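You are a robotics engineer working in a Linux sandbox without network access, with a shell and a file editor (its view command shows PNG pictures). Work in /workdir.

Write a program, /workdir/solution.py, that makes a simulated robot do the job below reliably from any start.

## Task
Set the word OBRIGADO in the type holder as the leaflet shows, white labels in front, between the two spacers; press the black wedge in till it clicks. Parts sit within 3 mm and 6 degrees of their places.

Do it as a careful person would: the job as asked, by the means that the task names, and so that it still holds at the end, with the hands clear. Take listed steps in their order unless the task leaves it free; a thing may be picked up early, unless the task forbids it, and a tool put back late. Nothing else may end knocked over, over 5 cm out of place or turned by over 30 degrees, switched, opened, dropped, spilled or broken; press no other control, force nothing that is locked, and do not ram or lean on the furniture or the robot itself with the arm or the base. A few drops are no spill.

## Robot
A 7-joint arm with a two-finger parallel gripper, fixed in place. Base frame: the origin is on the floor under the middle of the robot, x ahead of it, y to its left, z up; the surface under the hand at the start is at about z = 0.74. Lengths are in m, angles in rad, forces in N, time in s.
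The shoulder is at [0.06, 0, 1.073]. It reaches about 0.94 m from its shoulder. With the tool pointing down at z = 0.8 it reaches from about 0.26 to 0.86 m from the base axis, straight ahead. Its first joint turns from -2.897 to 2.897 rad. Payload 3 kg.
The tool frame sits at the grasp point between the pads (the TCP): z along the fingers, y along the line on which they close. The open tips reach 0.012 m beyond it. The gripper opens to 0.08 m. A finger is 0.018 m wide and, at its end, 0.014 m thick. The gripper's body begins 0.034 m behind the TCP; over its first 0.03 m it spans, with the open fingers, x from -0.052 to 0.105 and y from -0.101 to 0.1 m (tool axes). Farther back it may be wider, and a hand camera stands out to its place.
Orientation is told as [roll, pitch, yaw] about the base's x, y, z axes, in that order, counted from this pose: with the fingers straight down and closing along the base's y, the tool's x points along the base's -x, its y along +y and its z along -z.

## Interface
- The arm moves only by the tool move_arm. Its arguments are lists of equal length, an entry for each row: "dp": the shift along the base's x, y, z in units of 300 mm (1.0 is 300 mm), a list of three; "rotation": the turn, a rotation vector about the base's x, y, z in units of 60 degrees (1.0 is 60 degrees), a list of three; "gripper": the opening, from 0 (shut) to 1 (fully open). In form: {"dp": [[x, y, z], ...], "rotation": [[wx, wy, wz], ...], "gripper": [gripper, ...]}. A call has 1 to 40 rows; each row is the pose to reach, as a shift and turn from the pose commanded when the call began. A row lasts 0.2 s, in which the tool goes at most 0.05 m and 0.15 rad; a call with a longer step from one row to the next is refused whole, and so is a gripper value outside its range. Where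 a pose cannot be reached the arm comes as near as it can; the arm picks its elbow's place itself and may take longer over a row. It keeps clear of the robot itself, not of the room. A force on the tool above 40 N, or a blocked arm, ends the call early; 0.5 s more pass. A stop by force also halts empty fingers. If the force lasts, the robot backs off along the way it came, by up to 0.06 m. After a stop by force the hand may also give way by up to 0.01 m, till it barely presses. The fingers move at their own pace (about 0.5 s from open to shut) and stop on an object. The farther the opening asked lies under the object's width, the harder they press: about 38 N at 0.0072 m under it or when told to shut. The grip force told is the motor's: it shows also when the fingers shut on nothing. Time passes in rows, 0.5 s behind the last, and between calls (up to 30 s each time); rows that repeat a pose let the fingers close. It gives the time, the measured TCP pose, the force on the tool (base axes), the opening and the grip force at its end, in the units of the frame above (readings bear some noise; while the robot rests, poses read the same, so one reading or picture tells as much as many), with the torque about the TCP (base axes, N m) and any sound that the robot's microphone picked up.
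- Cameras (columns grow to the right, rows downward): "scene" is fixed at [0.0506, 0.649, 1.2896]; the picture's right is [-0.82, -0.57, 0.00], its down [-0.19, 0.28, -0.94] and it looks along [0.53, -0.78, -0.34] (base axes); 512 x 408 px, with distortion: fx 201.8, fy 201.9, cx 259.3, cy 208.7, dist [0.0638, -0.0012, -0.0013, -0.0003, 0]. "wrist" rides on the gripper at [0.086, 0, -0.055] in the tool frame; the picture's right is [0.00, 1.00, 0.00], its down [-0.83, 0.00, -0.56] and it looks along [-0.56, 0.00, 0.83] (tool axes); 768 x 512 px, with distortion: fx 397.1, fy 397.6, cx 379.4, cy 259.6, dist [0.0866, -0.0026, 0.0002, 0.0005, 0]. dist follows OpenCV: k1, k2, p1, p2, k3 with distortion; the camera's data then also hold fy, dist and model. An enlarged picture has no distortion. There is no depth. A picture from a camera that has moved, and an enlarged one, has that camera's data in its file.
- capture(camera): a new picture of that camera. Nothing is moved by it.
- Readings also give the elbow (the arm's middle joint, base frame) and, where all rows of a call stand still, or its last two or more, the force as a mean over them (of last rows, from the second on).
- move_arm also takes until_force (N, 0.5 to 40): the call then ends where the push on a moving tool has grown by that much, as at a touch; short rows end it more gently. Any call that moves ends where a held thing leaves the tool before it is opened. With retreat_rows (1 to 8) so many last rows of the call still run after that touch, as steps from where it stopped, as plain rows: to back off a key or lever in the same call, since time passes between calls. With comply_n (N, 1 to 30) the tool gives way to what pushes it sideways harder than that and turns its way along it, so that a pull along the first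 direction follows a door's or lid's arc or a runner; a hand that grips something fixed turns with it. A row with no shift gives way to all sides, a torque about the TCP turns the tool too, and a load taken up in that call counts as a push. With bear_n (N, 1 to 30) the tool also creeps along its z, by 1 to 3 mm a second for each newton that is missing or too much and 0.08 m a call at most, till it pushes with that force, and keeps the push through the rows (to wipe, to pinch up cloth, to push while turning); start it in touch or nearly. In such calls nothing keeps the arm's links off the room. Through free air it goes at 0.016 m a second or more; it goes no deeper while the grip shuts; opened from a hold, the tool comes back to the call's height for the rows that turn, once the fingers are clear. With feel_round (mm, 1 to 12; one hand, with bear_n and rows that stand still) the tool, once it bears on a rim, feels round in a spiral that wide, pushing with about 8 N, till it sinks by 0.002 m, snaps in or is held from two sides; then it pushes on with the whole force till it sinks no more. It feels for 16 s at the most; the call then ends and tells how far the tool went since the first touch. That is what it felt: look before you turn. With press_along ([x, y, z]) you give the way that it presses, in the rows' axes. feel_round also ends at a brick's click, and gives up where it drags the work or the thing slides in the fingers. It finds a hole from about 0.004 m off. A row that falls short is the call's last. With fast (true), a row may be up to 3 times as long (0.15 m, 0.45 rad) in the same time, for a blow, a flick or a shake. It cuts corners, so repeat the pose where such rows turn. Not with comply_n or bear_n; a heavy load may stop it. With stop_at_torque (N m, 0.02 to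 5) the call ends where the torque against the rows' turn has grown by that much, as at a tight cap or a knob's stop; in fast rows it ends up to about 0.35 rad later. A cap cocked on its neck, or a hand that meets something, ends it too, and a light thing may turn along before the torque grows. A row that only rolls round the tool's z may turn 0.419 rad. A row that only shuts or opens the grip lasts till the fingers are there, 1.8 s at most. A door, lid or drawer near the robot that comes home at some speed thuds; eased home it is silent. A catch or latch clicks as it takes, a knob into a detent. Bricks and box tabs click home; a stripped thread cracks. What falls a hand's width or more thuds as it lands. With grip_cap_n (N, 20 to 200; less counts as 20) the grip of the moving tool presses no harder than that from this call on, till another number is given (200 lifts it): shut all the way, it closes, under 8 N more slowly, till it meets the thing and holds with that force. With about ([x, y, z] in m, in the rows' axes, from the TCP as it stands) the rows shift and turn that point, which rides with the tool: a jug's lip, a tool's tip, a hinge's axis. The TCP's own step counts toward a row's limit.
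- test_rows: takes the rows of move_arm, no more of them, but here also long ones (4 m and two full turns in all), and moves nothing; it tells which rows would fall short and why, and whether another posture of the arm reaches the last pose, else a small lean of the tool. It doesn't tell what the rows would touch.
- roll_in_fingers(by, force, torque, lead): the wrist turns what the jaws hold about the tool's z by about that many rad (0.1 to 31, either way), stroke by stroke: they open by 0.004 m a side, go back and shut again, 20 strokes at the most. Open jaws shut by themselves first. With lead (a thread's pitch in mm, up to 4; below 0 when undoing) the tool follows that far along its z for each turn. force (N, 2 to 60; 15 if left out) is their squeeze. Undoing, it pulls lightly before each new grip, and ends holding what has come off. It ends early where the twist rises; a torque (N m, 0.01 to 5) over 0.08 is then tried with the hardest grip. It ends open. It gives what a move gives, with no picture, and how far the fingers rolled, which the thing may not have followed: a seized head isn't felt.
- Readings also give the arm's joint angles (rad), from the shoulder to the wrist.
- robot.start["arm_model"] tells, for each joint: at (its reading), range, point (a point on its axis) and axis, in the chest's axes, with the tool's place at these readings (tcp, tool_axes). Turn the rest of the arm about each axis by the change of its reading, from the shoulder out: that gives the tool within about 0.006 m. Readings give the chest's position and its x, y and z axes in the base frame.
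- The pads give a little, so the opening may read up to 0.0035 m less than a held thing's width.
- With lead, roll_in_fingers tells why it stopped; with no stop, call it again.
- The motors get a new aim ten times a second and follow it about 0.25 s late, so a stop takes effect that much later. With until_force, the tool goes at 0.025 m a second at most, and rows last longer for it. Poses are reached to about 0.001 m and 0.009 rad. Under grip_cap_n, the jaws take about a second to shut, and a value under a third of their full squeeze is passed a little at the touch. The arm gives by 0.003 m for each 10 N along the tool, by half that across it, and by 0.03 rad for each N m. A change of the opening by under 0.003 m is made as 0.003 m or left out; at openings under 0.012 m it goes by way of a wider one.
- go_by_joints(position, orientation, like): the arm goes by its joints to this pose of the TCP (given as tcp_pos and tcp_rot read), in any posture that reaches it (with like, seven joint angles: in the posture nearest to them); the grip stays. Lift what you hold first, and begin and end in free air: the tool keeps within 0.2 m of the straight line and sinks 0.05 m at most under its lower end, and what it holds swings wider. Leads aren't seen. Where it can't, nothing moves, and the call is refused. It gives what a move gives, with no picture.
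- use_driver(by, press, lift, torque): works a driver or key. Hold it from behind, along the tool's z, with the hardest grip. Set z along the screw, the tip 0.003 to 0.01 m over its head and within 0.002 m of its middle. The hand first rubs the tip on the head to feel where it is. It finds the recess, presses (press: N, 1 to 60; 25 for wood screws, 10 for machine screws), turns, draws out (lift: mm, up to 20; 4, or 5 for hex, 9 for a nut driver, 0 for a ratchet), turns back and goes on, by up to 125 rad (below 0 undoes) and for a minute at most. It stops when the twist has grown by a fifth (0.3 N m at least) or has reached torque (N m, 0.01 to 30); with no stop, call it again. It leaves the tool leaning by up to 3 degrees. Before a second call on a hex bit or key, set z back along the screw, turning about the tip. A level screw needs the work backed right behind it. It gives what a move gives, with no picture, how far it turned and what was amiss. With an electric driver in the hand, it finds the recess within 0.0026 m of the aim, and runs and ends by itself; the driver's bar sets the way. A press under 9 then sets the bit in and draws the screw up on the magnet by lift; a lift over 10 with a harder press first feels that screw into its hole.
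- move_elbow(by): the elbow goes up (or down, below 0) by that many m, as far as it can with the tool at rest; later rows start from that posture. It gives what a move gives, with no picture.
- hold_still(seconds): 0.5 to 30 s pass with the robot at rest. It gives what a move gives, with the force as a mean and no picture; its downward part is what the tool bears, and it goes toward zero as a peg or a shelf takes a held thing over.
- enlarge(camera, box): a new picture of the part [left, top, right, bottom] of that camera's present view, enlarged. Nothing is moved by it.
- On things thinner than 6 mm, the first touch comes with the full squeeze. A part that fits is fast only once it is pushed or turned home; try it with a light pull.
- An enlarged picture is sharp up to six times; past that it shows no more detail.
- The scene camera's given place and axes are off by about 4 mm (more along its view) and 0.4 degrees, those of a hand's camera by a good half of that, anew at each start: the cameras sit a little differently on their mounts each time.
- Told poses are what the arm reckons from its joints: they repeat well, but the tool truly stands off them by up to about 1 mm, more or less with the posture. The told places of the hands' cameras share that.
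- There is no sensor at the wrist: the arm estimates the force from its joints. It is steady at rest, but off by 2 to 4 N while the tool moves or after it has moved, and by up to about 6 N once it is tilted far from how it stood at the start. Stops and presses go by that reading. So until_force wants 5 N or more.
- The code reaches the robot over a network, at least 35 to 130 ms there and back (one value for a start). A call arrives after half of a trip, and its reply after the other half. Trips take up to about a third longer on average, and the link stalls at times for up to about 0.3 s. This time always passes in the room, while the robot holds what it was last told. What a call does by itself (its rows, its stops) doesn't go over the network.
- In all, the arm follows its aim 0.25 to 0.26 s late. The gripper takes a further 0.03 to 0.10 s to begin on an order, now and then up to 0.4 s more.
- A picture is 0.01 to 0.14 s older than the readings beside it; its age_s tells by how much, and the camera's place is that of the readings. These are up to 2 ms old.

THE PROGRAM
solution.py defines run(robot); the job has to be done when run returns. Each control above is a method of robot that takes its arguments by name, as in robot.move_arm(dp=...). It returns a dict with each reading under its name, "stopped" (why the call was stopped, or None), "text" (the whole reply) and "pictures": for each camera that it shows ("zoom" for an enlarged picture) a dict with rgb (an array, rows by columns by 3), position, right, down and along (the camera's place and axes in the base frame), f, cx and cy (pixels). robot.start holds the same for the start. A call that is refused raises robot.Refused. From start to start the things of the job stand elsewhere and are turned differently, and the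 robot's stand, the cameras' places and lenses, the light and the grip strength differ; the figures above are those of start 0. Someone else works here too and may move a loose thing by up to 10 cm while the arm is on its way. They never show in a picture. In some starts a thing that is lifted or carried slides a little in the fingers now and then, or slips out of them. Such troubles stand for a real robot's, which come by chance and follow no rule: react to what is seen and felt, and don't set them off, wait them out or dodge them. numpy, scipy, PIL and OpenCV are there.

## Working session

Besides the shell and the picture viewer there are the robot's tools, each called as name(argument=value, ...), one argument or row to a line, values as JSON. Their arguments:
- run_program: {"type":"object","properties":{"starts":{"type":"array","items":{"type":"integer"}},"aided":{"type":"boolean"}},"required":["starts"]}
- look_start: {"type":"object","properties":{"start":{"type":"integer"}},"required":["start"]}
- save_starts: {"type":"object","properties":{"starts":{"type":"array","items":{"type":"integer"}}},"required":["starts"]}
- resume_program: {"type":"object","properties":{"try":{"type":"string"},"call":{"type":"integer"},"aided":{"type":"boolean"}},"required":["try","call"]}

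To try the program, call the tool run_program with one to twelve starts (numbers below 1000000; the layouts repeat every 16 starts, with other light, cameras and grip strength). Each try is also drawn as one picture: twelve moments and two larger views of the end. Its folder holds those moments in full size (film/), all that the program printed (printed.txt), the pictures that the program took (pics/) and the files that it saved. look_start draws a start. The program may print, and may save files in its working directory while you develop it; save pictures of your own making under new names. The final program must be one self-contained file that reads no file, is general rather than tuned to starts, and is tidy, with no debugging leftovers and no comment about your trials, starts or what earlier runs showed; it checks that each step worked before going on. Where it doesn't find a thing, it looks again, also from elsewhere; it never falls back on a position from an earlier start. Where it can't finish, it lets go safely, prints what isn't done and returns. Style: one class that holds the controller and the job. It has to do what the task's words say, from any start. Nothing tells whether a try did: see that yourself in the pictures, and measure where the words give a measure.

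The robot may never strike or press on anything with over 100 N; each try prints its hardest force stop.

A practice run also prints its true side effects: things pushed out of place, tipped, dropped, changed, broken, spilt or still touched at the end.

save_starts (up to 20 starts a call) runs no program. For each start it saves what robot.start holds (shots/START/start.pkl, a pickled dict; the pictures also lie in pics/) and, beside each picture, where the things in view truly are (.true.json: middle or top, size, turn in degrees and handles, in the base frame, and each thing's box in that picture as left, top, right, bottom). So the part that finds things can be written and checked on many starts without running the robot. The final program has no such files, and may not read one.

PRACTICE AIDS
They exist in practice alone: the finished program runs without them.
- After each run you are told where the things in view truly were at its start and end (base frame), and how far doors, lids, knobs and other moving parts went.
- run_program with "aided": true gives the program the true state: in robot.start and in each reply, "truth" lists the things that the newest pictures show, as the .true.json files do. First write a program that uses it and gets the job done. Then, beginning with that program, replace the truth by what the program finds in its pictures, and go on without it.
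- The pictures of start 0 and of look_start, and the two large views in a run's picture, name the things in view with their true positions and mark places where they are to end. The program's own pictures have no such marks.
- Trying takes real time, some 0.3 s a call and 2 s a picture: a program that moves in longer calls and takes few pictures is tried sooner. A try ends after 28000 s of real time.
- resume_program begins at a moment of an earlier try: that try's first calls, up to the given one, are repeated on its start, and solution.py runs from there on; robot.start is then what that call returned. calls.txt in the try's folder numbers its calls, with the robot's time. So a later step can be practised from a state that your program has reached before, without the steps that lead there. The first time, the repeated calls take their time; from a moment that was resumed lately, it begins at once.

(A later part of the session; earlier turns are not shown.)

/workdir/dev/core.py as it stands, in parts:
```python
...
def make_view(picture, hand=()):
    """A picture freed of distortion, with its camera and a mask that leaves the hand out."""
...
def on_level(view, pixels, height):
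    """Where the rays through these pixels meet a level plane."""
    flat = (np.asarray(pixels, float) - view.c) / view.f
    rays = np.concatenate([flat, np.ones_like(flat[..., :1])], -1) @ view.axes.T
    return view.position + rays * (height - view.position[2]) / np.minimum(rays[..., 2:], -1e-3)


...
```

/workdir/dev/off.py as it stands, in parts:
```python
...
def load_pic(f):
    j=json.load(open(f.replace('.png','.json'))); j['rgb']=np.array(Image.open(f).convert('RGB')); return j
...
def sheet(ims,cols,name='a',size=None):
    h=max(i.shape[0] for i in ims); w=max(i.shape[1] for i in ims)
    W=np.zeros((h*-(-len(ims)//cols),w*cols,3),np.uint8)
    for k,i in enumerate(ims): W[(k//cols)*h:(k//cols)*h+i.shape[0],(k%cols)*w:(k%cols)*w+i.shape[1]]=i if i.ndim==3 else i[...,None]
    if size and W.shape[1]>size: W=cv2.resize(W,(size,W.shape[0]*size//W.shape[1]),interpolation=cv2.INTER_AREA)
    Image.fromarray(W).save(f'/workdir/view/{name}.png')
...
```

```bash
cd /workdir && sed -n 1,420p dev/p2.py
```

```text
class TypeSetter:
    """The controller and the job."""

    def __init__(self, robot):
        self.robot = robot
        self.reading = robot.start
        self.opening = min(0.08, robot.start["grip_width"])
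        self.aim = self.pose()
        self.mount = np.zeros(6)            # shift and turn of the hand camera
        self.table = TABLE_GUESS
        self.holder = None
        self.fixtures = []                  # boxes round the table, the holder and the leaflet
        self.things = []                    # loose parts and racks, as last seen
        self.overview = []                  # the views of the last survey
        self.seeds = {}                     # its spots that might be parts, by kind
        self.row = []                       # the parts that sit in the slot
        self.slot_y = 0.0                   # the middle of the slot as felt
        self.held = None
        self.clicked = False

    # ------------------------------------------------------------ moving

    def pose(self):
        return tool_pose(np.array(self.reading["tcp_pos"], float), tool_axes(self.reading["tcp_rot"]))

    def rows(self, poses):
        turns = [Rotation.from_matrix(tool_axes(pose[3:]) @ tool_axes(self.aim[3:]).T).as_rotvec() for pose in poses]
        return dict(dp=[((pose - self.aim)[:3] / 0.3).tolist() for pose in poses],
                    rotation=[(t / np.radians(60)).tolist() for t in turns],
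                    gripper=[self.opening / 0.08] * len(poses))

    def move(self, *waypoints, speed=0.2, rest=0, **options):
        """Goes through these poses, easing in and out; tells whether it arrived."""
        poses = [self.aim]
        for goal in waypoints:
            leg = goal - poses[-1]
            count = int(max(np.linalg.norm(leg[:3]) / (0.2 * speed), np.abs(leg[3:]).sum() / 0.135)) + 1
            poses += list(np.linspace(poses[-1], goal, count + 1)[1:])
        if speed > 0.03 and len(poses) > 2:
            poses.insert(1, (2 * poses[0] + poses[1]) / 3)
            poses.insert(-1, (poses[-2] + 2 * poses[-1]) / 3)
        poses = np.array(poses[1:] + poses[-1:] * rest)
        for chunk in np.array_split(poses, -(-len(poses) // 20)):
            self.reading = self.robot.move_arm(**self.rows(chunk), **options)
            self.clicked |= any(word in str(self.reading.get("heard")) for word in ("snap", "click"))
            if self.held and self.reading["grip_width"] < 0.004:
                self.aim, self.held = self.pose(), None
                raise Mishap("it slipped out of the fingers")
            if self.reading["stopped"] or "out of reach" in self.reading["text"]:
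                self.aim = self.pose()
                return False
            self.aim = chunk[-1]
        if np.linalg.norm(self.reading["ft_force"]) < 3:
            self.aim = self.aim + 0.3 * np.r_[(self.pose() - self.aim)[:3], wrap(self.pose() - self.aim)[3:]]
        return True

    def feel(self, goal, force=TOUCH):
        """Creeps toward a pose till something is touched; tells whether it was."""
        return not self.move(goal, speed=0.02, until_force=force)

    def settle(self, goal):
        """Corrects the hand's place by its readings."""
        for _ in range(3):
            error = (goal - self.pose())[:3]
            if np.linalg.norm(error[:2]) < 0.0002 or self.feel(shifted(self.aim, error * (1, 1, 0))):
                return

    def grip(self, opening):
        self.opening = opening
        self.move(self.aim)
        return self.reading["grip_width"]

    def rise(self, height):
        """Goes straight up till the tool is that high above the table."""
        if self.aim[2] < self.table + height:
            self.move(shifted(self.aim, (self.table + height - self.aim[2]) * Z), speed=0.12)

    def is_free(self, pose, opening, boxes):
        in_range = YAW_RANGE[0] <= pose[5] - heading(pose) <= YAW_RANGE[1]
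        return in_range and (not boxes or clearance(hand_boxes(pose, opening), boxes) > 0)

    def travel(self, goal, speed=0.22):
        """Goes to a pose in free air, drawing back and up on the way where the leaflet calls for it."""
        for back in (0, 0.03, 0.06, 0.1):
            ends = [shifted(p, back * (Z / 2 - np.r_[unit(p[:2]), 0])) for p in (self.aim, goal)]
            way = np.linspace(*ends, 12)
            if not self.fixtures or all(clearance(hand_boxes(p, self.opening), self.fixtures) > 0 for p in way):
                break
        if not self.move(*(ends if back else []), goal, speed=speed, rest=1) and self.reading["stopped"]:
            raise Mishap("the arm was stopped on its way")

    def can_reach(self, *poses):
        path = np.vstack([np.linspace(a, b, 5)[1:] for a, b in zip((self.aim, *poses), poses)])
        return "every row is in reach" in self.robot.test_rows(**self.rows(path))["text"]

    # ------------------------------------------------------------ looking

    def look(self, target=None, span=None):
        """A picture from the hand; with a target, an enlarged one that spans so much (m) round it."""
        pose = self.pose()
        if target is None:
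            picture = self.robot.capture(camera="wrist")["pictures"]["wrist"]
        else:
            camera = self.robot.start["pictures"]["wrist"]
            size = np.array(camera["rgb"].shape[1::-1])
            ray = tool_axes(pose[3:]).T @ (target - pose[:3]) - CAMERA_AT
            depth = ray @ CAMERA_ALONG
            flat = np.array([ray[1], ray @ np.cross(CAMERA_ALONG, Y)]) / depth
            pixel = flat * (1 + camera["dist"][0] * flat @ flat) * camera["f"] + (camera["cx"], camera["cy"])
            extent = size * np.clip(span / depth * camera["f"] / size[1], 1 / 6, 0.9)
            corner = np.clip(pixel - extent / 2, 0, size - extent)
            picture = self.robot.enlarge(camera="wrist", box=[int(v) for v in np.r_[corner, corner + extent]])["pictures"]["zoom"]
        return mount_view(make_view(picture, hand_boxes(pose, self.reading["grip_width"])[:4]), self.mount)

    @staticmethod
    def viewpoint(target, distance, yaw, pitch=0.0):
        """The tool pose from which the camera looks at a target, drawn in to where the arm reaches."""
        axes = tool_axes([0, pitch, yaw])
        position = target - axes @ (CAMERA_AT + distance * CAMERA_ALONG)
        wrist = (position - WRIST * axes[:, 2]) * (1, 1, 0)
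        return tool_pose(position - unit(wrist) * max(0, np.linalg.norm(wrist) - WRIST_REACH), axes)

    def on_bench(self, points):
        """Turns points that are given along and across the holder, and above the table, into the base frame."""
        return self.holder.centre + (points - RIM_HEIGHT * Z) @ self.holder.axes.T

    def off_bench(self, points):
        return (points - self.holder.centre) @ self.holder.axes + RIM_HEIGHT * Z

    def ahead(self):
        """The tool's yaw at which the camera faces the front of the holder."""
        return heading(self.holder.axes[:, 1])

    def search_holder(self):
        """Looks where the mat shows in the first pictures, then all round."""
        first = mat_bearing(self.robot.start["pictures"].values(), self.table)
        first = heading(self.aim) if first is None else first
        self.opening = 0.08
        self.rise(0.29)
        for offset, radius in product((0, 0.6, -0.6, 1.2, -1.2, 1.9, -1.9), (0.48, 0.42)):
            bearing = np.clip(first + offset, -2.5, 2.5)
            swing = np.linspace(heading(self.aim), bearing, 2 + int(abs(bearing - heading(self.aim)) / 0.4))[1:]
            self.move(*(np.array([radius * np.cos(b), radius * np.sin(b), self.table + 0.29, 0, 0, b]) for b in swing), rest=1)
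            rim = find_holder(self.look(), self.table + RIM_HEIGHT)
            if rim and rim.score > 0.12 and self.measure_holder(rim):
                return
        raise GiveUp("the type holder was not found")

    def measure_holder(self, rim):
        """Fits the holder's pose and the camera's mounting to the rim, seen from several sides."""
        state = np.r_[np.zeros(6), rim.centre, heading(rim.axes[:, 0])]
        marks = corners(box([0, 0, 0], np.eye(3), [*RIM, 0]))[::2]
        sightings = []

        def misses(s):
            points = s[6:9] + marks @ turn(s[9] * Z).T
            return np.concatenate([(project(mount_view(view, s[:6]), points) - seen).ravel() for view, seen in sightings])

        def cost(s):
            return np.r_[misses(s) / 0.5, s[:6] / np.repeat([0.003, 0.005], 3), (s[8] - self.table - RIM_HEIGHT) / 0.02]

        for side, pitch, distance, along in ((0, 0.1, 0.27, 0), (0, 0.1, 0.26, -0.09), (0, 0.1, 0.26, 0.09), (0, 0.45, 0.21, 0),
                                             (-1.1, 0, 0.22, 0), (0.6, -0.1, 0.2, 0), (1.57, 0, 0.2, 0), (2.4, 0.1, 0.22, 0)):
            axes = turn(state[9] * Z)
            self.travel(self.viewpoint(state[6:9] + along * axes[:, 0], distance, state[9] + np.pi / 2 + side, pitch))
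            view = mount_view(self.look(), state[:6])
            fit = fit_rim(view, state[6:9], axes)
            if fit.score > 0.1:
                sightings.append((view, project(view, fit.centre + marks @ fit.axes.T)))
                state = least_squares(cost, state, loss="cauchy", x_scale=1e-3).x
            elif not sightings:
                return False
        if len(sightings) < 5 or np.median(np.abs(misses(state))) > 1:
            return False
        self.mount, self.table = state[:6], state[8] - RIM_HEIGHT
        self.holder = box(state[6:9], turn(state[9] * Z), [*RIM, 0])
        self.fixtures = [box(self.on_bench(np.array(centre)), self.holder.axes, size) for centre, size in (
            ((0, 0, -0.05), (3, 3, 0.102)), ((0, 0, 0), (*RIM, 2 * RIM_HEIGHT + 0.002)),
            ((0, 0, 0), (0.212, 0.054, 0.018)), ((0, 0.065, 0), (0.028, 0.1, 0.066)))]
        return True

    def survey(self, shift=0.0):
        """Looks over the whole bench and notes the leaflet, the racks and the loose parts."""
        self.rise(0.08)
        self.opening = 0.08
        self.overview = []
        for x, y in ((-0.2, -0.09), (0, -0.09), (0.2, -0.09), (0.2, 0.14), (0, 0.14), (-0.2, 0.14)):
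            self.travel(self.viewpoint(self.on_bench(np.array([x + shift, y - abs(shift) / 2, 0])), 0.31, self.ahead() + 3 * shift, 0.3))
            self.overview.append(self.look())
        foot = self.note_leaflet()
        points = self.on_bench(BENCH + 0.022 * Z)
        rgb, seen = mosaic(self.overview, points)
        self.seeds = {kind: points[blobs(likeness(rgb, kind), seen & (BENCH[..., 1] < foot - 0.012), count)]
                      for kind, count in (("letter", 40), ("spacer", 12), ("wedge", 12))}
        self.things = []
        glyphs = [read_glyph(view, seed, self.table + RACK_FLOOR + LETTER_HEIGHT)
                  for seed in self.seeds["letter"] for view in steepest(self.overview, seed)]
        for letter in sorted(glyphs, key=lambda g: -g.match):
            if letter.match > 0.79 and self.is_new(letter.centre):
                self.things.append(letter)
        self.note_racks()
        for name in ("spacer", "wedge"):
            self.things += self.rough_fits(name)[:ROW[len(self.row):].count(name)]

    def note_leaflet(self):
        """Takes the leaflet, from its white foot on, as an obstacle; gives the foot's distance behind the holder."""
        rgb, _ = mosaic(self.overview, self.on_bench(BENCH))
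        white = cv2.morphologyEx(np.uint8((likeness(rgb, "spacer") > 0.3) & (BENCH[..., 1] > 0.1)), cv2.MORPH_OPEN, np.ones((3, 25)))
        columns = np.flatnonzero(white.any(0))
        if len(columns) < 60:
            return BENCH[-1, 0, 1]
        x, y = BENCH[white.argmax(0)[columns], columns, :2].T
        slope, foot = least_squares(lambda line: line[0] * x + line[1] - y, [0, np.median(y)], loss="cauchy", f_scale=0.002).x
        axes = self.holder.axes @ turn(np.arctan(slope) * Z) @ turn(-LEAFLET_LEAN * X)
        self.fixtures[4:] = [box(self.on_bench((foot - 0.012) * Y) + axes @ (0, 0.05, 0.15), axes, (1.2, 0.1, 0.4))]
        return foot

    def note_racks(self):
        """Finds the racks that the letters stand in."""
        fits = []
        for letter in self.things:
            views = [edge_view(view, letter.centre, 0.3, 0.001) for view in steepest(self.overview, letter.centre, 2)]
            axes = np.repeat([letter.axes, letter.axes @ turn(np.pi / 2 * Z)], len(RACK_PLACES), 0)
            centres = np.r_[letter.centre[:2], self.table + RACK[2] / 2] - np.array([a[:, :2] @ p for a, p in zip(axes, RACK_PLACES * 2)])
            fits += refine(views, RACK_SHAPE, centres, axes, (0.002, 0.002, 0, 0, 0, 0.04), (0, 0, 0, 0, 1, 1, 1))[:1]
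        for rack in sorted(fits, key=lambda fit: -fit.score):
            if rack.quality > 0.05 and all(apart(rack.centre, t.centre) > 0.1 for t in self.things if t.name == "rack"):
                self.things.append(rack)

    def is_new(self, point):
        return all(apart(point, t.centre) > 0.014 for t in self.things + self.row if t.name != "rack")

    def floors(self, point):
        """The heights on which a part may rest at a point."""
        x, y, _ = self.off_bench(point)
        at_holder = abs(x) < 0.12 and abs(y) < 0.04
        return self.table + np.arange(0, RIM_HEIGHT + 0.001 if at_holder else RACK_FLOOR + 0.001, RACK_FLOOR)

    def rough_fits(self, name):
        """The places in the last survey that this part fits, apart from known things; best first."""
        seeds = [seed for seed in self.seeds.get(name, self.seeds["letter"]) if self.is_new(seed) and steepest(self.overview, seed)]
        fits = [fit_part([edge_view(view, seed, 0.08, 0.0005) for view in steepest(self.overview, seed)],
                         SHAPES[name], seed, self.floors(seed))[0] for seed in seeds[:6]]
        return sorted((fit for fit in fits if fit.quality > 0 and self.is_new(fit.centre)), key=lambda fit: -fit.quality)

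    def inspect(self, name, near):
        """Measures a part from close by, from as many sides as it takes to be sure; None if it is not there."""
        self.rise(0.08)
        self.opening = 0.08
        pictures, views, best = [], [], None
        for side in (0, 1.57, 3.0, -1.4):
            pose = self.viewpoint(near, 0.2, self.ahead() + side)
            if not self.is_free(pose, self.opening, self.fixtures):
                continue
            self.travel(pose)
            pictures.append(self.look(near, 0.08))
            views.append(edge_view(pictures[-1], near, 0.08, 0.00027))
            if len(views) > 1:
                fits = fit_part(views, SHAPES[name], near, self.floors(near))
                best = fits[0]
                rival = next(f for f in fits if min(angle_between(f.axes, e.axes) for e in equivalents(best)) > 0.6)
                if best.quality > 0.12 and best.score - rival.score > 0.012:
                    break
        if best is None or best.quality < 0.08 or any(apart(best.centre, p.centre) < 0.008 for p in self.row):
            return None
        if upper_face(best)[1][2] > np.cos(0.08):
            best.axes = levelled(best)
        if name in FONT and best.axes[2, 2] > 0.99:
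            glyphs = [read_glyph(picture, best.centre, best.centre[2] + LETTER_HEIGHT / 2) for picture in pictures]
            if max(glyphs, key=lambda g: g.match).name != name:
                return None
        return best

    def find(self, name):
        """A loose part of this name, measured from close by; surveys the bench anew where it is not found."""
        for shift in (None, 0.0, 0.07, -0.07):
            if shift is not None:
                self.survey(shift)
            known = [t for t in self.things if t.name == name]
            for spot in known or (self.rough_fits(name)[:3] if self.overview else []):
                self.things = [t for t in self.things if t is not spot]
                part = self.inspect(name, spot.centre)
                if part:
                    self.things = [t for t in self.things if t.name == "rack" or apart(t.centre, part.centre) > 0.01] + [part]
                    return part
        raise GiveUp(f"no loose {name} was found")

    def still_there(self, part):
        """Checks from right above that a part has not been moved since it was measured."""
        view = edge_view(self.look(part.centre, 0.07), part.centre, 0.07, 0.00027)
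        fit = refine([view], SHAPES[part.name], part.centre[None], part.axes[None], (0.0008, 0.0008, 0, 0, 0, 0.03))[0]
        return fit.quality > 0.03 and apart(fit.centre, part.centre) < 0.002

    def check_row(self):
        """Looks at the row from the front, and counts only the parts up to the first that does not sit right."""
        self.rise(0.08)
        self.opening = 0.08
        middle = (self.row[0].centre + self.row[-1].centre) / 2
        for side in (0, 0.5):
            self.travel(self.viewpoint(middle, 0.2, self.ahead() + side))
            picture = self.look(middle, 0.06 + apart(self.row[0].centre, self.row[-1].centre) / 2)
            fits = [refine([edge_view(picture, p.centre, 0.06, 0.00027)], SHAPES[p.name], p.centre + np.arange(-1, 2)[:, None] * 0.0015 * p.axes[:, 0],
                           np.tile(p.axes, (3, 1, 1)), (0.0006, 0.0006, 0, 0.02, 0.02, 0.02))[0] for p in self.row]
            good = [fit.quality > 0.02 and apart(fit.centre, p.centre) < 0.0025 and angle_between(fit.axes, p.axes) < 0.09
                    for fit, p in zip(fits, self.row)]
            if all(good):
                return
        self.things += self.row[good.index(False):]
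        self.row = self.row[:good.index(False)]
        raise Mishap("a part does not sit right in the slot")

    # ------------------------------------------------------------ planning

    def obstacles(self, part):
        return self.fixtures + [box(t.centre, t.axes, t.size + 0.003) for t in self.things + self.row if t is not part]

    def row_end(self):
        return self.off_bench(self.row[-1].centre)[0] + self.row[-1].size[0] / 2 if self.row else -SLOT[0] / 2

    def seat(self, part, gap=0.0):
        """A part as it would sit in the slot, this far from the end of the row."""
        centre = np.array([self.row_end() + gap + part.size[0] / 2, self.slot_y, RIM_HEIGHT - SLOT_DEPTH + part.size[2] / 2])
        return box(self.on_bench(centre), self.holder.axes, part.size, part.name)

    @staticmethod
    def grasp(part, across, pitch, offset):
        """A grasp that closes along this axis of a part, leans by pitch from its upper face and lies off its middle."""
        down = -upper_face(part)[1]
        axes = turn(pitch * across) @ np.column_stack([np.cross(across, down), across, down])
        return Record(part=part, pose=tool_pose(part.centre + offset, axes), width=np.abs(across @ part.axes) @ part.size, goal=None)

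    def setting_grasps(self, part):
        """Grasps by front and back that leave an upright part's foot and its side toward the row free."""
        for p in equivalents(part):
            if p.axes[2, 2] > 0.999:
                offset = (max(0, 0.0105 - p.size[0] / 2), 0, max(0.0225, p.size[2] - 0.001) - p.size[2] / 2)
                yield self.grasp(p, -p.axes[:, 1], 0, p.axes @ offset)

    def flipping_grasps(self, part):
        """Leaning grasps from which a swing of the wrist brings a part onto its foot, or from its head onto its back."""
        k, up = upper_face(part)
        for p in equivalents(part):
            if p.axes[2, 2] < 0.5:
                foot, length = (-p.axes[:, 2], p.size[2]) if k != 2 else (p.axes[:, 1], p.size[1])
                offset = foot * (length / 2 - max(0.021, length - 0.003)) + up * (max(0.0165, p.size[k] - 0.004) - p.size[k] / 2)
                grasp = self.grasp(p, np.cross(foot, up), FLIP_PITCHES[0], offset)
                grasp.goal = np.r_[grasp.pose[:2], self.table + max(0.021, length - 0.003) + 0.002, 0, FLIP_PITCHES[1], grasp.pose[5]]
                yield grasp

    def shifting_grasps(self, part):
        """Any grasps from above, the deepest and most upright first."""
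        k, up = upper_face(part)
        for pitch, above, j, sign in product((0, 0.25, -0.25, 0.5, -0.5), (0, 0.003, 0.006), {0, 1, 2} - {k}, (1, -1)):
            yield self.grasp(part, sign * part.axes[:, j], pitch, up * (part.size[k] / 2 + above))

    def has_room(self, grasp, obstacles):
        """Whether the hand fits round a part; notes how wide it may open there."""
        for play in (0.014, 0.007):
            grasp.opening = grasp.width + play
            if all(self.is_free(shifted(grasp.pose, height * Z), grasp.opening, obstacles) for height in (0, 0.02)):
                return True
        return False

    def advances(self, part, obstacles):
        """The grasps that set a part into the slot, or stand it up where it lies on the open table."""
        yield from (grasp for grasp in self.setting_grasps(part) if self.has_room(grasp, obstacles))
        if corners(part)[:, 2].min() < self.table + 0.004 and upper_face(part)[1][2] > 0.999 and np.hypot(*part.centre[:2]) < 0.62:
            for grasp in self.flipping_grasps(part):
                room = box(np.r_[part.centre[:2], self.table + 0.03], part.axes, [0.05] * 3)
                if (FLIP_YAWS[0] < grasp.pose[5] - heading(grasp.pose) < FLIP_YAWS[1] and self.has_room(grasp, obstacles)
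                        and self.is_free(grasp.goal, grasp.opening, obstacles) and clearance([room], obstacles[1:]) > 0):
                    yield grasp

    def free_places(self, part, obstacles):
        """The part on open spots of the table, turned so that it can be taken on from there."""
        k, _ = upper_face(part)
        for y, x in product((-0.14, -0.18, -0.22), (0, 0.07, -0.07, 0.14, -0.14)):
            centre = self.on_bench(np.array([x, y, part.size[k] / 2]))
            if np.hypot(*centre[:2]) > 0.36 and clearance([box(centre, np.eye(3), [0.08] * 3)], obstacles[1:]) > 0:
                level = levelled(part)
                for quarter in range(4):
                    yaw = heading(centre) - heading(level[:, k - 1]) + quarter * np.pi / 2
                    place = box(centre, turn(yaw * Z) @ level, part.size, part.name)
                    if any(FLIP_YAWS[0] < g.pose[5] - heading(g.pose) < FLIP_YAWS[1] for g in self.advances(place, obstacles)):
                        yield place

    def plan(self, part, barred):
        """The next grasp of a part: with no goal it sets it in the slot, else it puts it down at that tool pose."""
        obstacles = self.obstacles(part)

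        def is_open(grasp):
            tried = any(np.allclose(grasp.pose, pose, atol=0.004, rtol=0.03) for pose in barred)
            return not tried and self.can_reach(shifted(grasp.pose, 0.05 * Z), grasp.pose)

        for grasp in sorted(self.advances(part, obstacles), key=lambda g: abs(g.pose[5] - self.ahead() - np.pi / 2)):
            if is_open(grasp):
                return grasp
        places = list(self.free_places(part, obstacles))
        for grasp in self.shifting_grasps(part):
            if self.has_room(grasp, obstacles) and is_open(grasp):
                goals = [carried(grasp.pose, part, place) for place in places]
                goals = [goal for goal in goals if self.is_free(shifted(goal, 0.002 * Z), grasp.opening, obstacles) and goal[5] > heading(goal) - 1]
                if goals:
                    grasp.goal = goals[0]
                    return grasp
        raise GiveUp(f"the {part.name} lies where the hand cannot take it")

    # ------------------------------------------------------------ handling

    def pick(self, grasp):
        """Takes a part and lifts it over everything else."""
        part, above = grasp.part, shifted(grasp.pose, 0.05 * Z)
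        self.travel(above)
        if not self.still_there(part):
            raise Mishap("it is no longer where it was seen")
        self.grip(grasp.opening)
        self.move(shifted(grasp.pose, 0.03 * Z))
        if self.feel(grasp.pose) and self.pose()[2] > grasp.pose[2] + 0.002:
            raise Mishap("the hand met something on its way down")
        if self.reading["stopped"]:
```

```bash
cd /workdir && sed -n 420,560p dev/p2.py; cat dev/h_log.py; cat dev/off.py; ls runs/016_start3 runs/016_start3/pics | head -60
```

```text
        if self.reading["stopped"]:
            self.move(shifted(self.aim, 0.002 * Z))
        grasp.pose = self.pose()
        if not -0.0035 < self.grip(0.0) - grasp.width < 0.001:
            self.grip(grasp.opening)
            raise Mishap("the fingers did not close on it squarely")
        self.held = grasp
        self.things = [t for t in self.things if apart(t.centre, part.centre) > 0.001 or t.name == "rack"]
        grasp.reach = grasp.pose[2] - corners(part)[:, 2].min()
        self.rise(CARRY_HEIGHT + grasp.reach)

    def carry(self, goal):
        """Brings the held part over a tool pose."""
        self.travel(np.r_[goal[:2], self.table + CARRY_HEIGHT + self.held.reach, goal[3:]], speed=0.15)

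    def let_go(self):
        opening, self.held = self.held.width + 0.010, None
        self.grip(opening)
        self.rise(0.09)

    def put_down(self, goal):
        """Sets the held part on the table at a tool pose."""
        grasp = self.held
        self.carry(goal)
        self.move(shifted(goal, 0.018 * Z), speed=0.1)
        self.feel(shifted(goal, -0.008 * Z))
        rotation = tool_axes(goal[3:]) @ tool_axes(grasp.pose[3:]).T
        centre = self.pose()[:3] + rotation @ (grasp.part.centre - grasp.pose[:3])
        self.things.append(box(centre, rotation @ grasp.part.axes, grasp.part.size, grasp.part.name))
        self.let_go()

    def enter_slot(self):
        """Lowers the held part into the slot beside the row, trying to either side where it meets the rim."""
        grasp, across = self.held, self.holder.axes[:, 1]
        room = SLOT[0] / 2 - self.row_end() - grasp.part.size[0]
        needed = 0.003 if grasp.part.name == "wedge" else SLOT_DEPTH - 0.003
        gap = min(0.003, room / 2)
        for offset in (0, 0.0008, -0.0008, 0, 0.0016, -0.0016, 0.0024, -0.0024):
            goal = shifted(carried(grasp.pose, grasp.part, self.seat(grasp.part, gap)), offset * across)
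            if apart(self.aim, goal) > 0.01:
                self.carry(goal)
            self.move(np.r_[goal[:2], self.aim[2], goal[3:]])
            if not self.feel(shifted(goal, (SLOT_DEPTH + 0.002) * Z)):
                self.settle(goal)
                self.feel(shifted(self.aim, -(SLOT_DEPTH + 0.006) * Z))
            height = self.pose()[2] - goal[2]
            if height < needed:
                return True
            if height > 2 * SLOT_DEPTH:
                gap = min(gap + 0.003, room / 2)
            self.move(shifted(self.aim, 0.004 * Z))
        return False

    def seat_part(self):
        """Centres the held part between the walls of the slot, slides it up to the row and leaves it there."""
        grasp, (along, across, _) = self.held, self.holder.axes.T
        self.move(shifted(self.aim, 0.001 * Z))
        start, walls = self.aim, []
        for side in (1, -1):
            self.move(shifted(start, side * 0.0016 * across), speed=0.02)
            walls.append(self.pose())
        self.move(shifted(self.aim, (walls[0] - walls[1])[:3] / 2 + 0.0008 * across))
        self.slot_y += (np.mean(walls, axis=0) - carried(grasp.pose, grasp.part, self.seat(grasp.part)))[:3] @ across
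        self.feel(shifted(self.aim, -0.012 * along))
        self.move(shifted(self.aim, 0.0005 * along))
        self.row.append(self.seat(grasp.part, 0.0001))
        self.let_go()

    def press_wedge(self):
        """Pushes the wedge down, first in the grip and then with the closed fingertips, till it clicks."""
        wedge = self.seat(self.held.part, (SLOT[0] / 2 - self.row_end() - self.held.part.size[0]) / 2)
        self.clicked = False
        self.push(14)
        self.let_go()
        self.grip(0.0)
        self.travel(tool_pose(wedge.centre + (wedge.size[2] / 2 + TIP + 0.02) * Z, tool_axes(self.aim[3:])))
        self.feel(shifted(self.aim, -0.024 * Z))
        self.push(38)
        self.rise(0.09)
        self.row.append(wedge)

    def push(self, limit):
        """Presses down in small steps till a click is heard or the force reaches the limit."""
        for _ in range(25):
            if self.clicked or self.reading["ft_force"][2] > limit or not self.move(shifted(self.aim, -0.001 * Z), speed=0.02):
                return

    # ------------------------------------------------------------ the job

    def advance(self, name, barred):
        """Takes the next part one step on: to a free spot, onto its foot or into the slot."""
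        part = self.find(name)
        grasp = self.plan(part, barred)
        self.pick(grasp)
        if grasp.goal is not None:
            self.put_down(grasp.goal)
            return
        if not self.enter_slot():
            raise Mishap("it would not go into the slot")
        if name == "wedge":
            self.press_wedge()
        else:
            self.seat_part()
        self.check_row()

    def free_hand(self):
        """Puts down whatever is held, on an open spot of the table, and draws the hand up."""
        if self.held:
            grasp = self.held
            self.rise(CARRY_HEIGHT + grasp.reach)
            place = next(self.free_places(grasp.part, self.obstacles(None)), grasp.part)
            self.put_down(carried(grasp.pose, grasp.part, place))
        self.rise(0.09)

    def run(self):
        try:
            self.search_holder()
            barred, steps = [], 0
            while len(self.row) < len(ROW):
                name, steps = ROW[len(self.row)], steps + 1
                if steps > 60:
                    raise GiveUp("too much went wrong")
                try:
                    self.free_hand()
                    self.advance(name, barred)
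                except Mishap as mishap:
                    print(f"{name}: {mishap}")
            print("The word is set and the wedge is in.")
        except GiveUp as error:
            self.free_hand()
            print(f"Not done: {error}. Still to set: {', '.join(ROW[len(self.row):])}.")
        self.rise(0.25)


def run(robot):
    TypeSetter(robot).run()


import pickle, time, traceback, os
np.set_printoptions(suppress=True, precision=4, linewidth=200)
HOOKS = {}
class Tap:
    def __init__(s, robot): s.r=robot; s.start=robot.start; s.Refused=robot.Refused; s.t=0; s.n=0; s.truth={}; s.quiet=True
    def __getattr__(s, n):
        f=getattr(s.r,n)
        def g(**k):
            r=f(**k); s.n+=1; s.t=r.get('time',s.t)
            if r.get('truth'): s.truth=r['truth']
            if n=='move_arm':
                why=r['stopped'] or ''
                if (why and 'as much as was asked' not in why) or 'out of reach' in r['text'] or r.get('heard'):
                    print(f'   ! #{s.n}',why[:60],[l[40:150] for l in r['text'].split('\n') if 'out of reach' in l],r.get('heard'),r['tcp_pos'],r['tcp_rot'],r['ft_force'])
            return r
        return g
def desc(p): return 'None' if p is None else f"{p.name} {p.centre.round(4)} yaw {np.degrees(heading(p.axes[:,0] if abs(p.axes[2,0])<.7 else p.axes[:,2])):.0f} up {p.axes[2].round(2)} q {getattr(p,'quality',getattr(p,'match',0)):.2f}"
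def spy(name, show):
    f=getattr(TypeSetter,name)
    def g(self,*a,**k):
        t=time.process_time(); r=f(self,*a,**k)
        print(f'#{self.robot.n} {name} {show(self,r,*a)} ({time.process_time()-t:.1f}s)')
        return r
    setattr(TypeSetter,name,g)
def true_err(s,p):
    if p is None or not s.robot.truth: return ''
    q=min(s.robot.truth,key=lambda q:np.linalg.norm(q['centre']-p.centre))
    return f" | {q['name']} d {(1000*(p.centre-q['centre'])).round(1)} yaw {q['yaw']} tilt {q['tilt']}"
spy('measure_holder',lambda s,r,*a:f'{r} {s.mount} '+(f'{s.holder.centre} {np.degrees(heading(s.holder.axes[:,0])):.2f}' if r else ''))
spy('note_leaflet',lambda s,r:f'{r:.4f}')
spy('survey',lambda s,r,*a:' '.join(f"{t.name}:{getattr(t,'quality',getattr(t,'match',0)):.2f}"+(str(t.centre[:2].round(3)) if len(t.name)>1 else '') for t in s.things))
spy('inspect',lambda s,r,n,p:desc(r)+true_err(s,r))
spy('plan',lambda s,r,*a:f'{r.pose.round(3)} open {r.opening:.3f} goal {None if r.goal is None else r.goal.round(3)}')
spy('pick',lambda s,r,g:f"w {s.reading['grip_width']}")
spy('enter_slot',lambda s,r:f"{r} dz {1000*(s.pose()-carried(s.held.pose,s.held.part,s.seat(s.held.part)))[:3]@s.holder.axes}")
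spy('seat_part',lambda s,r:f"slot_y {1000*s.slot_y:.2f} dx {1000*(s.off_bench(s.pose()[:3])-s.off_bench(s.row[-1].centre))[0]-max(0,10.5-500*s.row[-1].size[0]):.2f}")
spy('push',lambda s,r,l:f"{l} clicked {s.clicked} z {s.pose()[2]:.4f} F {s.reading['ft_force']}")
_refine=refine; LAST=[]
def refine(*a,**k):
    r=_refine(*a,**k); LAST.append(r); return r
def row_fits(s,r):
    return ' '.join(f"{p.name[0]}:{f[0].quality:.2f}{((f[0].centre-p.centre)@p.axes*1000)[:2].round(1)}{np.degrees(angle_between(f[0].axes,p.axes)):.0f}" for f,p in list(zip(LAST[-len(s.row):],s.row))[-(11 if len(s.row)>9 else 2):])
spy('check_row',row_fits)
spy('still_there',lambda s,r,p:f'{r} q {LAST[-1][0].quality:.2f} {((LAST[-1][0].centre-p.centre)*1000).round(1)}')
def run(robot):
    t=TypeSetter(Tap(robot)); t.run(); print('cpu',round(time.process_time()))
import sys, json, pickle, glob, numpy as np, cv2
from PIL import Image
sys.path.insert(0,'/workdir/dev')
import core
from core import *
np.set_printoptions(suppress=True,precision=4,linewidth=170)
def load_pic(f):
    j=json.load(open(f.replace('.png','.json'))); j['rgb']=np.array(Image.open(f).convert('RGB')); return j
def hand_of(pic,w=0.08):
    A=np.array([pic['right'],pic['down'],pic['along']]).T
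    C=np.array([Y,np.cross(CAMERA_ALONG,Y),CAMERA_ALONG]).T
    T=Rotation.from_matrix(A@C.T).as_matrix(); p=np.array(pic['position'])-T@CAMERA_AT
    return hand_boxes(tool_pose(p,T),w)[:4]
def img(view): return (view.rgb*255).clip(0,255).astype(np.uint8).copy()
def draw(im,view,edges,col=(0,255,0),s=1):
    for e in project(view,np.asarray(edges)).reshape(-1,2,2):
        cv2.line(im,tuple((((e[0]+.5)*s-.5)*16).astype(int).tolist()),tuple((((e[1]+.5)*s-.5)*16).astype(int).tolist()),col,1,cv2.LINE_AA,4)
def sheet(ims,cols,name='a',size=None):
    h=max(i.shape[0] for i in ims); w=max(i.shape[1] for i in ims)
    W=np.zeros((h*-(-len(ims)//cols),w*cols,3),np.uint8)
    for k,i in enumerate(ims): W[(k//cols)*h:(k//cols)*h+i.shape[0],(k%cols)*w:(k%cols)*w+i.shape[1]]=i if i.ndim==3 else i[...,None]
    if size and W.shape[1]>size: W=cv2.resize(W,(size,W.shape[0]*size//W.shape[1]),interpolation=cv2.INTER_AREA)
    Image.fromarray(W).save(f'/workdir/view/{name}.png')
def data(n): return pickle.load(open(f'/workdir/data/{n}.pkl','rb'))
def view_of(p): return make_view(p['pic'],hand_boxes(np.r_[p['pos'],p['rot']],p['w'])[:4])
def draw_shape(im,v,shape,fit,s=1,col=(0,255,0)):
    eye=unit(fit.axes.T@(v.position-fit.centre)); vis=(shape.normals@eye).max(1)>0
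    P=fit.centre+shape.points[vis]@fit.axes.T; T=shape.tangents[vis]@fit.axes.T*0.0003
    draw(im,v,np.stack([P-T,P+T],1),col,s=s)
def short(q):
    nm=q['name'].split()[1]; return nm.upper() if len(nm)==1 else nm
runs/016_start3:
calls.txt
film
film.png
pics
printed.txt
solution.py

runs/016_start3/pics:
000_scene.json
000_scene.png
000_wrist.json
000_wrist.png
003_wrist.json
003_wrist.png
006_wrist.json
006_wrist.png
008_wrist.json
008_wrist.png
010_wrist.json
010_wrist.png
013_wrist.json
013_wrist.png
015_wrist.json
015_wrist.png
018_wrist.json
018_wrist.png
020_wrist.json
020_wrist.png
023_wrist.json
023_wrist.png
027_wrist.json
027_wrist.png
029_wrist.json
029_wrist.png
031_wrist.json
031_wrist.png
034_wrist.json
034_wrist.png
036_wrist.json
036_wrist.png
038_wrist.json
038_wrist.png
041_zoom.json
041_zoom.png
043_zoom.json
043_zoom.png
047_zoom.json
047_zoom.png
072_zoom.json
072_zoom.png
074_zoom.json
074_zoom.png
077_zoom.json
077_zoom.png
080_zoom.json
080_zoom.png
1018_zoom.json
1018_zoom.png
1020_zoom.json
```

```bash
cd /workdir && grep -v '^$' runs/016_start3/printed.txt | cut -c1-230 | head -110
```

```text
#19 measure_holder True [-0.     -0.0011 -0.0037 -0.0018 -0.0005  0.0004] [0.5933 0.0518 0.772 ] -89.86 (1.0s)
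#32 note_leaflet 0.2464 (0.1s)
#32 survey O:0.94 P:0.94 A:0.93 D:0.92 U:0.92 L:0.92 O:0.91 E:0.91 R:0.91 G:0.90 I:0.90 B:0.89 rack:0.33[0.697 0.183] rack:0.09[ 0.731 -0.127] spacer:0.30[0.546 0.187] spacer:0.25[0.434 0.191] wedge:0.15[ 0.678 -0.004] (6.0s)
#36 inspect spacer [0.5491 0.1855 0.7505] yaw -12 up [ 0. -0. -1.] q 0.27 | type spacer d [0.1 1.5 1.5] yaw 168.0 tilt 0 (0.3s)
#37 plan [0.553 0.185 0.764 0.    0.    2.93 ] open 0.034 goal None (0.0s)
#39 still_there True q 0.33 [ 0.5 -0.3  0. ] (0.0s)
#44 pick w 0.0191 (0.1s)
#49 enter_slot True dz [3.2753 0.177  0.6887] (0.0s)
#57 seat_part slot_y -0.17 dx 0.24 (0.0s)
#59 check_row s:0.20[ 0.3 -1.1]5 (0.1s)
#63 inspect O [ 0.7568 -0.1156  0.7604] yaw -67 up [ 0. -0.  1.] q 0.29 | letter o type d [0.8 2.4 0.4] yaw -67.0 tilt 0 (0.5s)
#64 plan [ 0.757 -0.117  0.771  0.     0.     1.968] open 0.034 goal None (0.0s)
#66 still_there True q 0.28 [ 0.3 -0.1  0. ] (0.0s)
#71 pick w 0.0196 (0.1s)
#78 enter_slot True dz [2.9429 0.527  0.252 ] (0.0s)
#86 seat_part slot_y 0.41 dx 0.13 (0.0s)
#88 check_row s:0.19[-0.1  0.7]3 O:0.30[-0.2 -0.2]1 (0.1s)
#92 inspect B [0.7248 0.1827 0.7603] yaw -92 up [ 0. -0.  1.] q 0.32 | letter b type d [-0.2  1.7  0.3] yaw -91.0 tilt 0 (0.5s)
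#93 plan [0.725 0.18  0.771 0.    0.    1.536] open 0.034 goal None (0.0s)
#95 still_there True q 0.23 [-0.3  0.1  0. ] (0.0s)
#100 pick w 0.0194 (0.1s)
#107 enter_slot True dz [ 3.2155 -0.5324  0.2105] (0.0s)
#115 seat_part slot_y -0.13 dx -0.37 (0.0s)
#117 check_row O:0.26[ 0.  -0.2]2 B:0.26[-0.2  0.1]2 (0.1s)
#121 inspect R [ 0.7054 -0.1378  0.7605] yaw -67 up [-0. -0.  1.] q 0.24 | letter r type d [0.4 2.2 0.5] yaw -67.0 tilt 0 (0.5s)
#122 plan [ 0.707 -0.141  0.772  0.     0.     1.973] open 0.034 goal None (0.0s)
#124 still_there True q 0.24 [ 0.1 -0.   0. ] (0.0s)
#129 pick w 0.0194 (0.1s)
   ! #136 stopped in row 4: the force on the tool passed its limit at  [] None [0.5932, 0.0786, 0.7877] [-0.003, 0.005, 1.574] [1.6, -0.2, 2.5]
#136 enter_slot True dz [ 3.5473 -0.2335  0.5874] (0.0s)
#144 seat_part slot_y 0.04 dx -0.17 (0.0s)
#146 check_row B:0.20[-0.5 -0.1]2 R:0.20[ 0.  -0.1]3 (0.1s)
#150 inspect I [0.6678 0.1344 0.7607] yaw -92 up [0. 0. 1.] q 0.30 | letter i type d [-0.2  1.4  0.7] yaw -91.0 tilt 0 (0.4s)
#151 plan [0.668 0.129 0.772 0.    0.    1.529] open 0.034 goal None (0.0s)
#153 still_there True q 0.26 [-0.2 -0.3  0. ] (0.0s)
#158 pick w 0.0191 (0.0s)
#164 enter_slot True dz [3.2952 0.2274 0.5845] (0.0s)
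#172 seat_part slot_y 0.17 dx 0.04 (0.0s)
#174 check_row R:0.23[-0.4  0.4]2 I:0.22[0.1 0.6]2 (0.1s)
#178 inspect G [0.6687 0.1839 0.7609] yaw -92 up [ 0. -0.  1.] q 0.31 | letter g type d [-0.3  1.9  0.9] yaw -91.0 tilt 0 (0.5s)
#179 plan [0.669 0.182 0.772 0.    0.    1.543] open 0.034 goal None (0.0s)
#181 still_there True q 0.26 [-0.2 -0.5  0. ] (0.0s)
#186 pick w 0.0194 (0.0s)
#193 enter_slot True dz [3.1627 0.2399 1.2306] (0.0s)
#201 seat_part slot_y 0.55 dx 0.43 (0.0s)
#203 check_row I:0.23[-0.3  0.7]2 G:0.16[-0.2 -0.6]2 (0.1s)
#207 inspect A [0.7258 0.2319 0.7603] yaw -92 up [-0.  0.  1.] q 0.29 | letter a type d [-0.2  2.9  0.3] yaw -91.0 tilt 0 (0.5s)
#208 plan [0.726 0.231 0.771 0.    0.    1.538] open 0.034 goal None (0.0s)
#210 still_there True q 0.21 [-0.5 -0.1  0. ] (0.0s)
#215 pick w 0.0194 (0.1s)
#220 enter_slot True dz [2.844  0.1507 0.1788] (0.0s)
#228 seat_part slot_y 0.51 dx -0.36 (0.0s)
#230 check_row G:0.15[ 0.1 -0.7]2 A:0.11[-0.1 -0.6]2 (0.2s)
#234 inspect D [0.7238 0.1336 0.7605] yaw -92 up [0. 0. 1.] q 0.33 | letter d type d [-0.2  1.6  0.5] yaw -91.0 tilt 0 (0.5s)
#235 plan [0.724 0.131 0.772 0.    0.    1.533] open 0.034 goal None (0.0s)
#237 still_there True q 0.22 [-0.1  0.2  0. ] (0.0s)
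#242 pick w 0.0194 (0.1s)
#249 enter_slot True dz [2.1615 0.0952 1.392 ] (0.0s)
#257 seat_part slot_y 0.70 dx 0.64 (0.0s)
#259 check_row A:0.08[ 0.2 -0.8]2 D:0.21[-0.4 -0.6]2 (0.2s)
#263 inspect O [ 0.7763 -0.1608  0.7605] yaw -67 up [ 0. -0.  1.] q 0.29 | letter o type d [0.3 2.2 0.5] yaw -67.0 tilt 0 (0.5s)
#264 plan [ 0.776 -0.161  0.772  0.     0.     0.401] open 0.032 goal [0.453 0.052 0.763 0.    0.    0.113] (0.1s)
#266 still_there True q 0.41 [-0.4 -0.1  0. ] (0.0s)
#271 pick w 0.0172 (0.1s)
#281 inspect O [0.4535 0.0528 0.7522] yaw -84 up [-0.  0.  1.] q 0.32 | letter o type d [0.5 1.8 0.2] yaw -84.0 tilt 0 (0.5s)
#282 plan [0.454 0.051 0.763 0.    0.    1.671] open 0.034 goal None (0.0s)
#284 still_there True q 0.29 [-0.1 -0.2  0. ] (0.0s)
#289 pick w 0.0194 (0.1s)
#310 enter_slot True dz [ 3.0221 -0.7581  0.3432] (0.0s)
#318 seat_part slot_y -0.56 dx 0.44 (0.0s)
O: a part does not sit right in the slot
#326 inspect spacer [0.4332 0.1913 0.7505] yaw -72 up [ 0.  0. -1.] q 0.24 | type spacer d [0.2 2.3 1.5] yaw -73.0 tilt 0 (0.4s)
#327 plan [0.434 0.188 0.764 0.    0.    1.879] open 0.034 goal None (0.0s)
#329 still_there True q 0.31 [ 0.2 -0.4  0. ] (0.0s)
#334 pick w 0.0191 (0.1s)
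#359 enter_slot False dz [23.5    -2.4722 27.6675] (0.1s)
spacer: it would not go into the slot
#371 inspect spacer [0.5936 0.1321 0.7745] yaw 89 up [0. 0. 1.] q 0.12 | type spacer d [0.6 2.1 0.5] yaw 90.0 tilt 0 (1.5s)
#372 plan [0.594 0.129 0.788 0.    0.    1.557] open 0.034 goal None (0.0s)
#374 still_there True q 0.06 [-0.4 -0.1  0. ] (0.0s)
#379 pick w 0.0196 (0.1s)
#403 enter_slot False dz [24.2727 -2.6677 28.1248] (0.1s)
spacer: it would not go into the slot
   ! #407 stopped in row 6: the force on the tool passed its limit at  [] None [0.4526, -0.0218, 0.7637] [-0.002, -0.005, 1.534] [-0.3, 0.6, 1.0]
#414 inspect spacer [0.4525 0.0515 0.7503] yaw 97 up [-0.  0. -1.] q 0.30 | type spacer d [0.5 1.5 0.3] yaw -83.0 tilt 0 (0.4s)
#415 plan [0.453 0.048 0.764 0.    0.    1.686] open 0.034 goal None (0.0s)
#417 still_there True q 0.38 [0.1 0.1 0. ] (0.0s)
#422 pick w 0.0191 (0.1s)
#436 enter_slot True dz [2.6819 1.184  0.673 ] (0.0s)
#444 seat_part slot_y 0.63 dx 0.24 (0.0s)
#446 check_row s:0.17[-0.  -0.5]3 (0.1s)
#455 inspect O [0.5934 0.1166 0.7706] yaw 90 up [ 0. -0. -1.] q 0.08 | type spacer d [  0.4 -13.4  -3.4] yaw -90.0 tilt 0 (3.6s)
#456 plan [ 0.593  0.117  0.785  0.     0.    -1.572] open 0.034 goal [0.453 0.122 0.766 0.    0.    3.404] (0.1s)
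#458 still_there True q 0.05 [ 0.  -1.8  0. ] (0.0s)
#463 pick w 0.0191 (0.1s)
#475 inspect O [0.5932 0.0055 0.7767] yaw -89 up [-0.  0.  1.] q 0.26 | letter o type d [0.2 1.5 0.7] yaw -90.0 tilt 0 (0.9s)
#476 plan [0.593 0.004 0.788 0.    0.    1.588] open 0.034 goal None (0.0s)
#478 still_there True q 0.26 [ 0.4 -0.1  0. ] (0.0s)
#483 pick w 0.0194 (0.1s)
#508 enter_slot False dz [24.1182 -2.4121 27.7861] (0.1s)
O: it would not go into the slot
#524 inspect None (2.1s)
#528 inspect O [0.4509 0.0502 0.7525] yaw -84 up [ 0. -0.  1.] q 0.30 | letter o type d [-0.1  1.2  0.5] yaw -83.0 tilt 0 (0.6s)
#529 plan [0.451 0.049 0.763 0.    0.    1.678] open 0.034 goal None (0.0s)
#531 still_there True q 0.28 [-0.1  0.2  0. ] (0.0s)
#536 pick w 0.0196 (0.1s)
#561 enter_slot False dz [24.2282 -2.6134 28.1454] (0.1s)
O: it would not go into the slot
#571 inspect O [0.4524 0.0521 0.7524] yaw -83 up [ 0. -0.  1.] q 0.32 | letter o type d [0.4 2.1 0.4] yaw -83.0 tilt 0 (0.5s)
#572 plan [0.453 0.05  0.763 0.    0.    1.685] open 0.034 goal None (0.0s)
```

View /workdir/start0/pics/000_wrist.png

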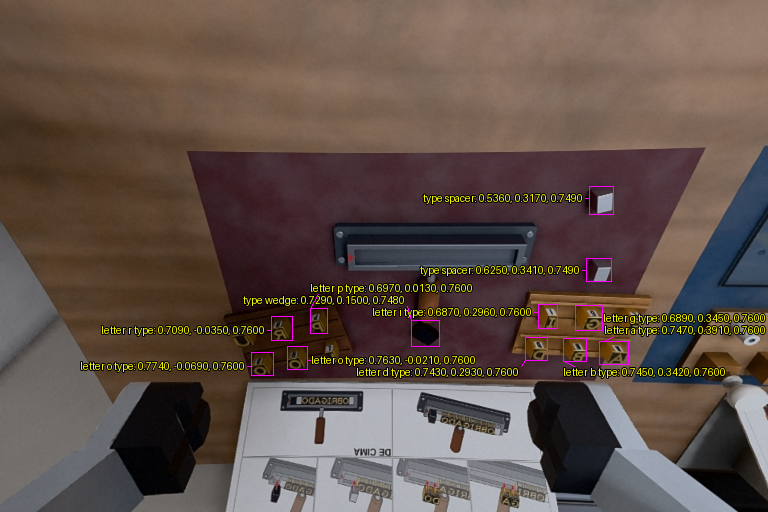

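```bash
cd /workdir && sed -n 310,326p runs/016_start3/calls.txt | cut -c1-150; ls runs/016_start3/pics/*zoom.png | sed 's/.*\///' | sort -n | awk -F_ '$1>330 && $1<420' | tr '\n' ' '; head -5 runs/016_start3/calls.txt | cut -c1-200
```

```text
310 397.2 s move_arm
311 398.0 s move_arm
312 398.8 s move_arm
313 399.6 s move_arm
314 400.4 s move_arm
315 401.9 s move_arm
316 402.7 s move_arm
317 403.5 s move_arm
318 404.9 s move_arm
319 408.5 s move_arm
320 408.6 s enlarge
321 410.8 s move_arm
322 410.9 s enlarge
323 413.3 s move_arm
324 413.4 s enlarge
325 417.1 s move_arm
326 417.2 s enlarge
360_zoom.png 362_zoom.png 364_zoom.png 367_zoom.png 370_zoom.png 410_zoom.png 412_zoom.png 414_zoom.png 417_zoom.png 1 0.8 s move_arm
2 2.6 s move_arm
3 2.7 s capture
4 5.1 s move_arm
5 5.2 s capture
```

```bash
cd /workdir && ls runs/016_start3/pics/*zoom.png | sed 's/.*\///' | sort -n | head -60 | tr '\n' ' '; cat > /tmp/a.py <<'E'
exec(open('/workdir/dev/off.py').read())
import re
fs=sorted(glob.glob('runs/016_start3/pics/*zoom.png'),key=lambda f:int(re.findall(r'(\d+)_zoom',f)[0]))
sel=[]
for f in fs[:50]:
    p=load_pic(f); v=make_view(p); c=on_level(v,np.array(v.rgb.shape[1::-1])/2,0.777)
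    if abs(c[0]-0.593)<0.01 and len(sel)<12: sel.append(f)
print(sel)
sheet([load_pic(f)['rgb'] for f in [sel[0],sel[3],sel[6],sel[7],sel[8],sel[9]]],2,'a',1500)
E
python /tmp/a.py
```

```text
041_zoom.png 043_zoom.png 047_zoom.png 072_zoom.png 074_zoom.png 077_zoom.png 080_zoom.png 106_zoom.png 109_zoom.png 111_zoom.png 114_zoom.png 140_zoom.png 142_zoom.png 144_zoom.png 148_zoom.png 172_zoom.png 175_zoom.png 177_zoom.png 180_zoom.png 203_zoom.png 206_zoom.png 208_zoom.png 211_zoom.png 235_zoom.png 237_zoom.png 239_zoom.png 243_zoom.png 264_zoom.png 267_zoom.png 269_zoom.png 272_zoom.png 296_zoom.png 298_zoom.png 300_zoom.png 303_zoom.png 317_zoom.png 319_zoom.png 322_zoom.png 360_zoom.png 362_zoom.png 364_zoom.png 367_zoom.png 370_zoom.png 410_zoom.png 412_zoom.png 414_zoom.png 417_zoom.png 457_zoom.png 459_zoom.png 462_zoom.png 492_zoom.png 494_zoom.png 496_zoom.png 498_zoom.png 502_zoom.png 505_zoom.png 521_zoom.png 523_zoom.png 526_zoom.png 566_zoom.png ['runs/016_start3/pics/072_zoom.png', 'runs/016_start3/pics/106_zoom.png', 'runs/016_start3/pics/140_zoom.png', 'runs/016_start3/pics/172_zoom.png', 'runs/016_start3/pics/203_zoom.png', 'runs/016_start3/pics/235_zoom.png', 'runs/016_start3/pics/264_zoom.png', 'runs/016_start3/pics/296_zoom.png', 'runs/016_start3/pics/360_zoom.png', 'runs/016_start3/pics/362_zoom.png', 'runs/016_start3/pics/410_zoom.png', 'runs/016_start3/pics/412_zoom.png']
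```

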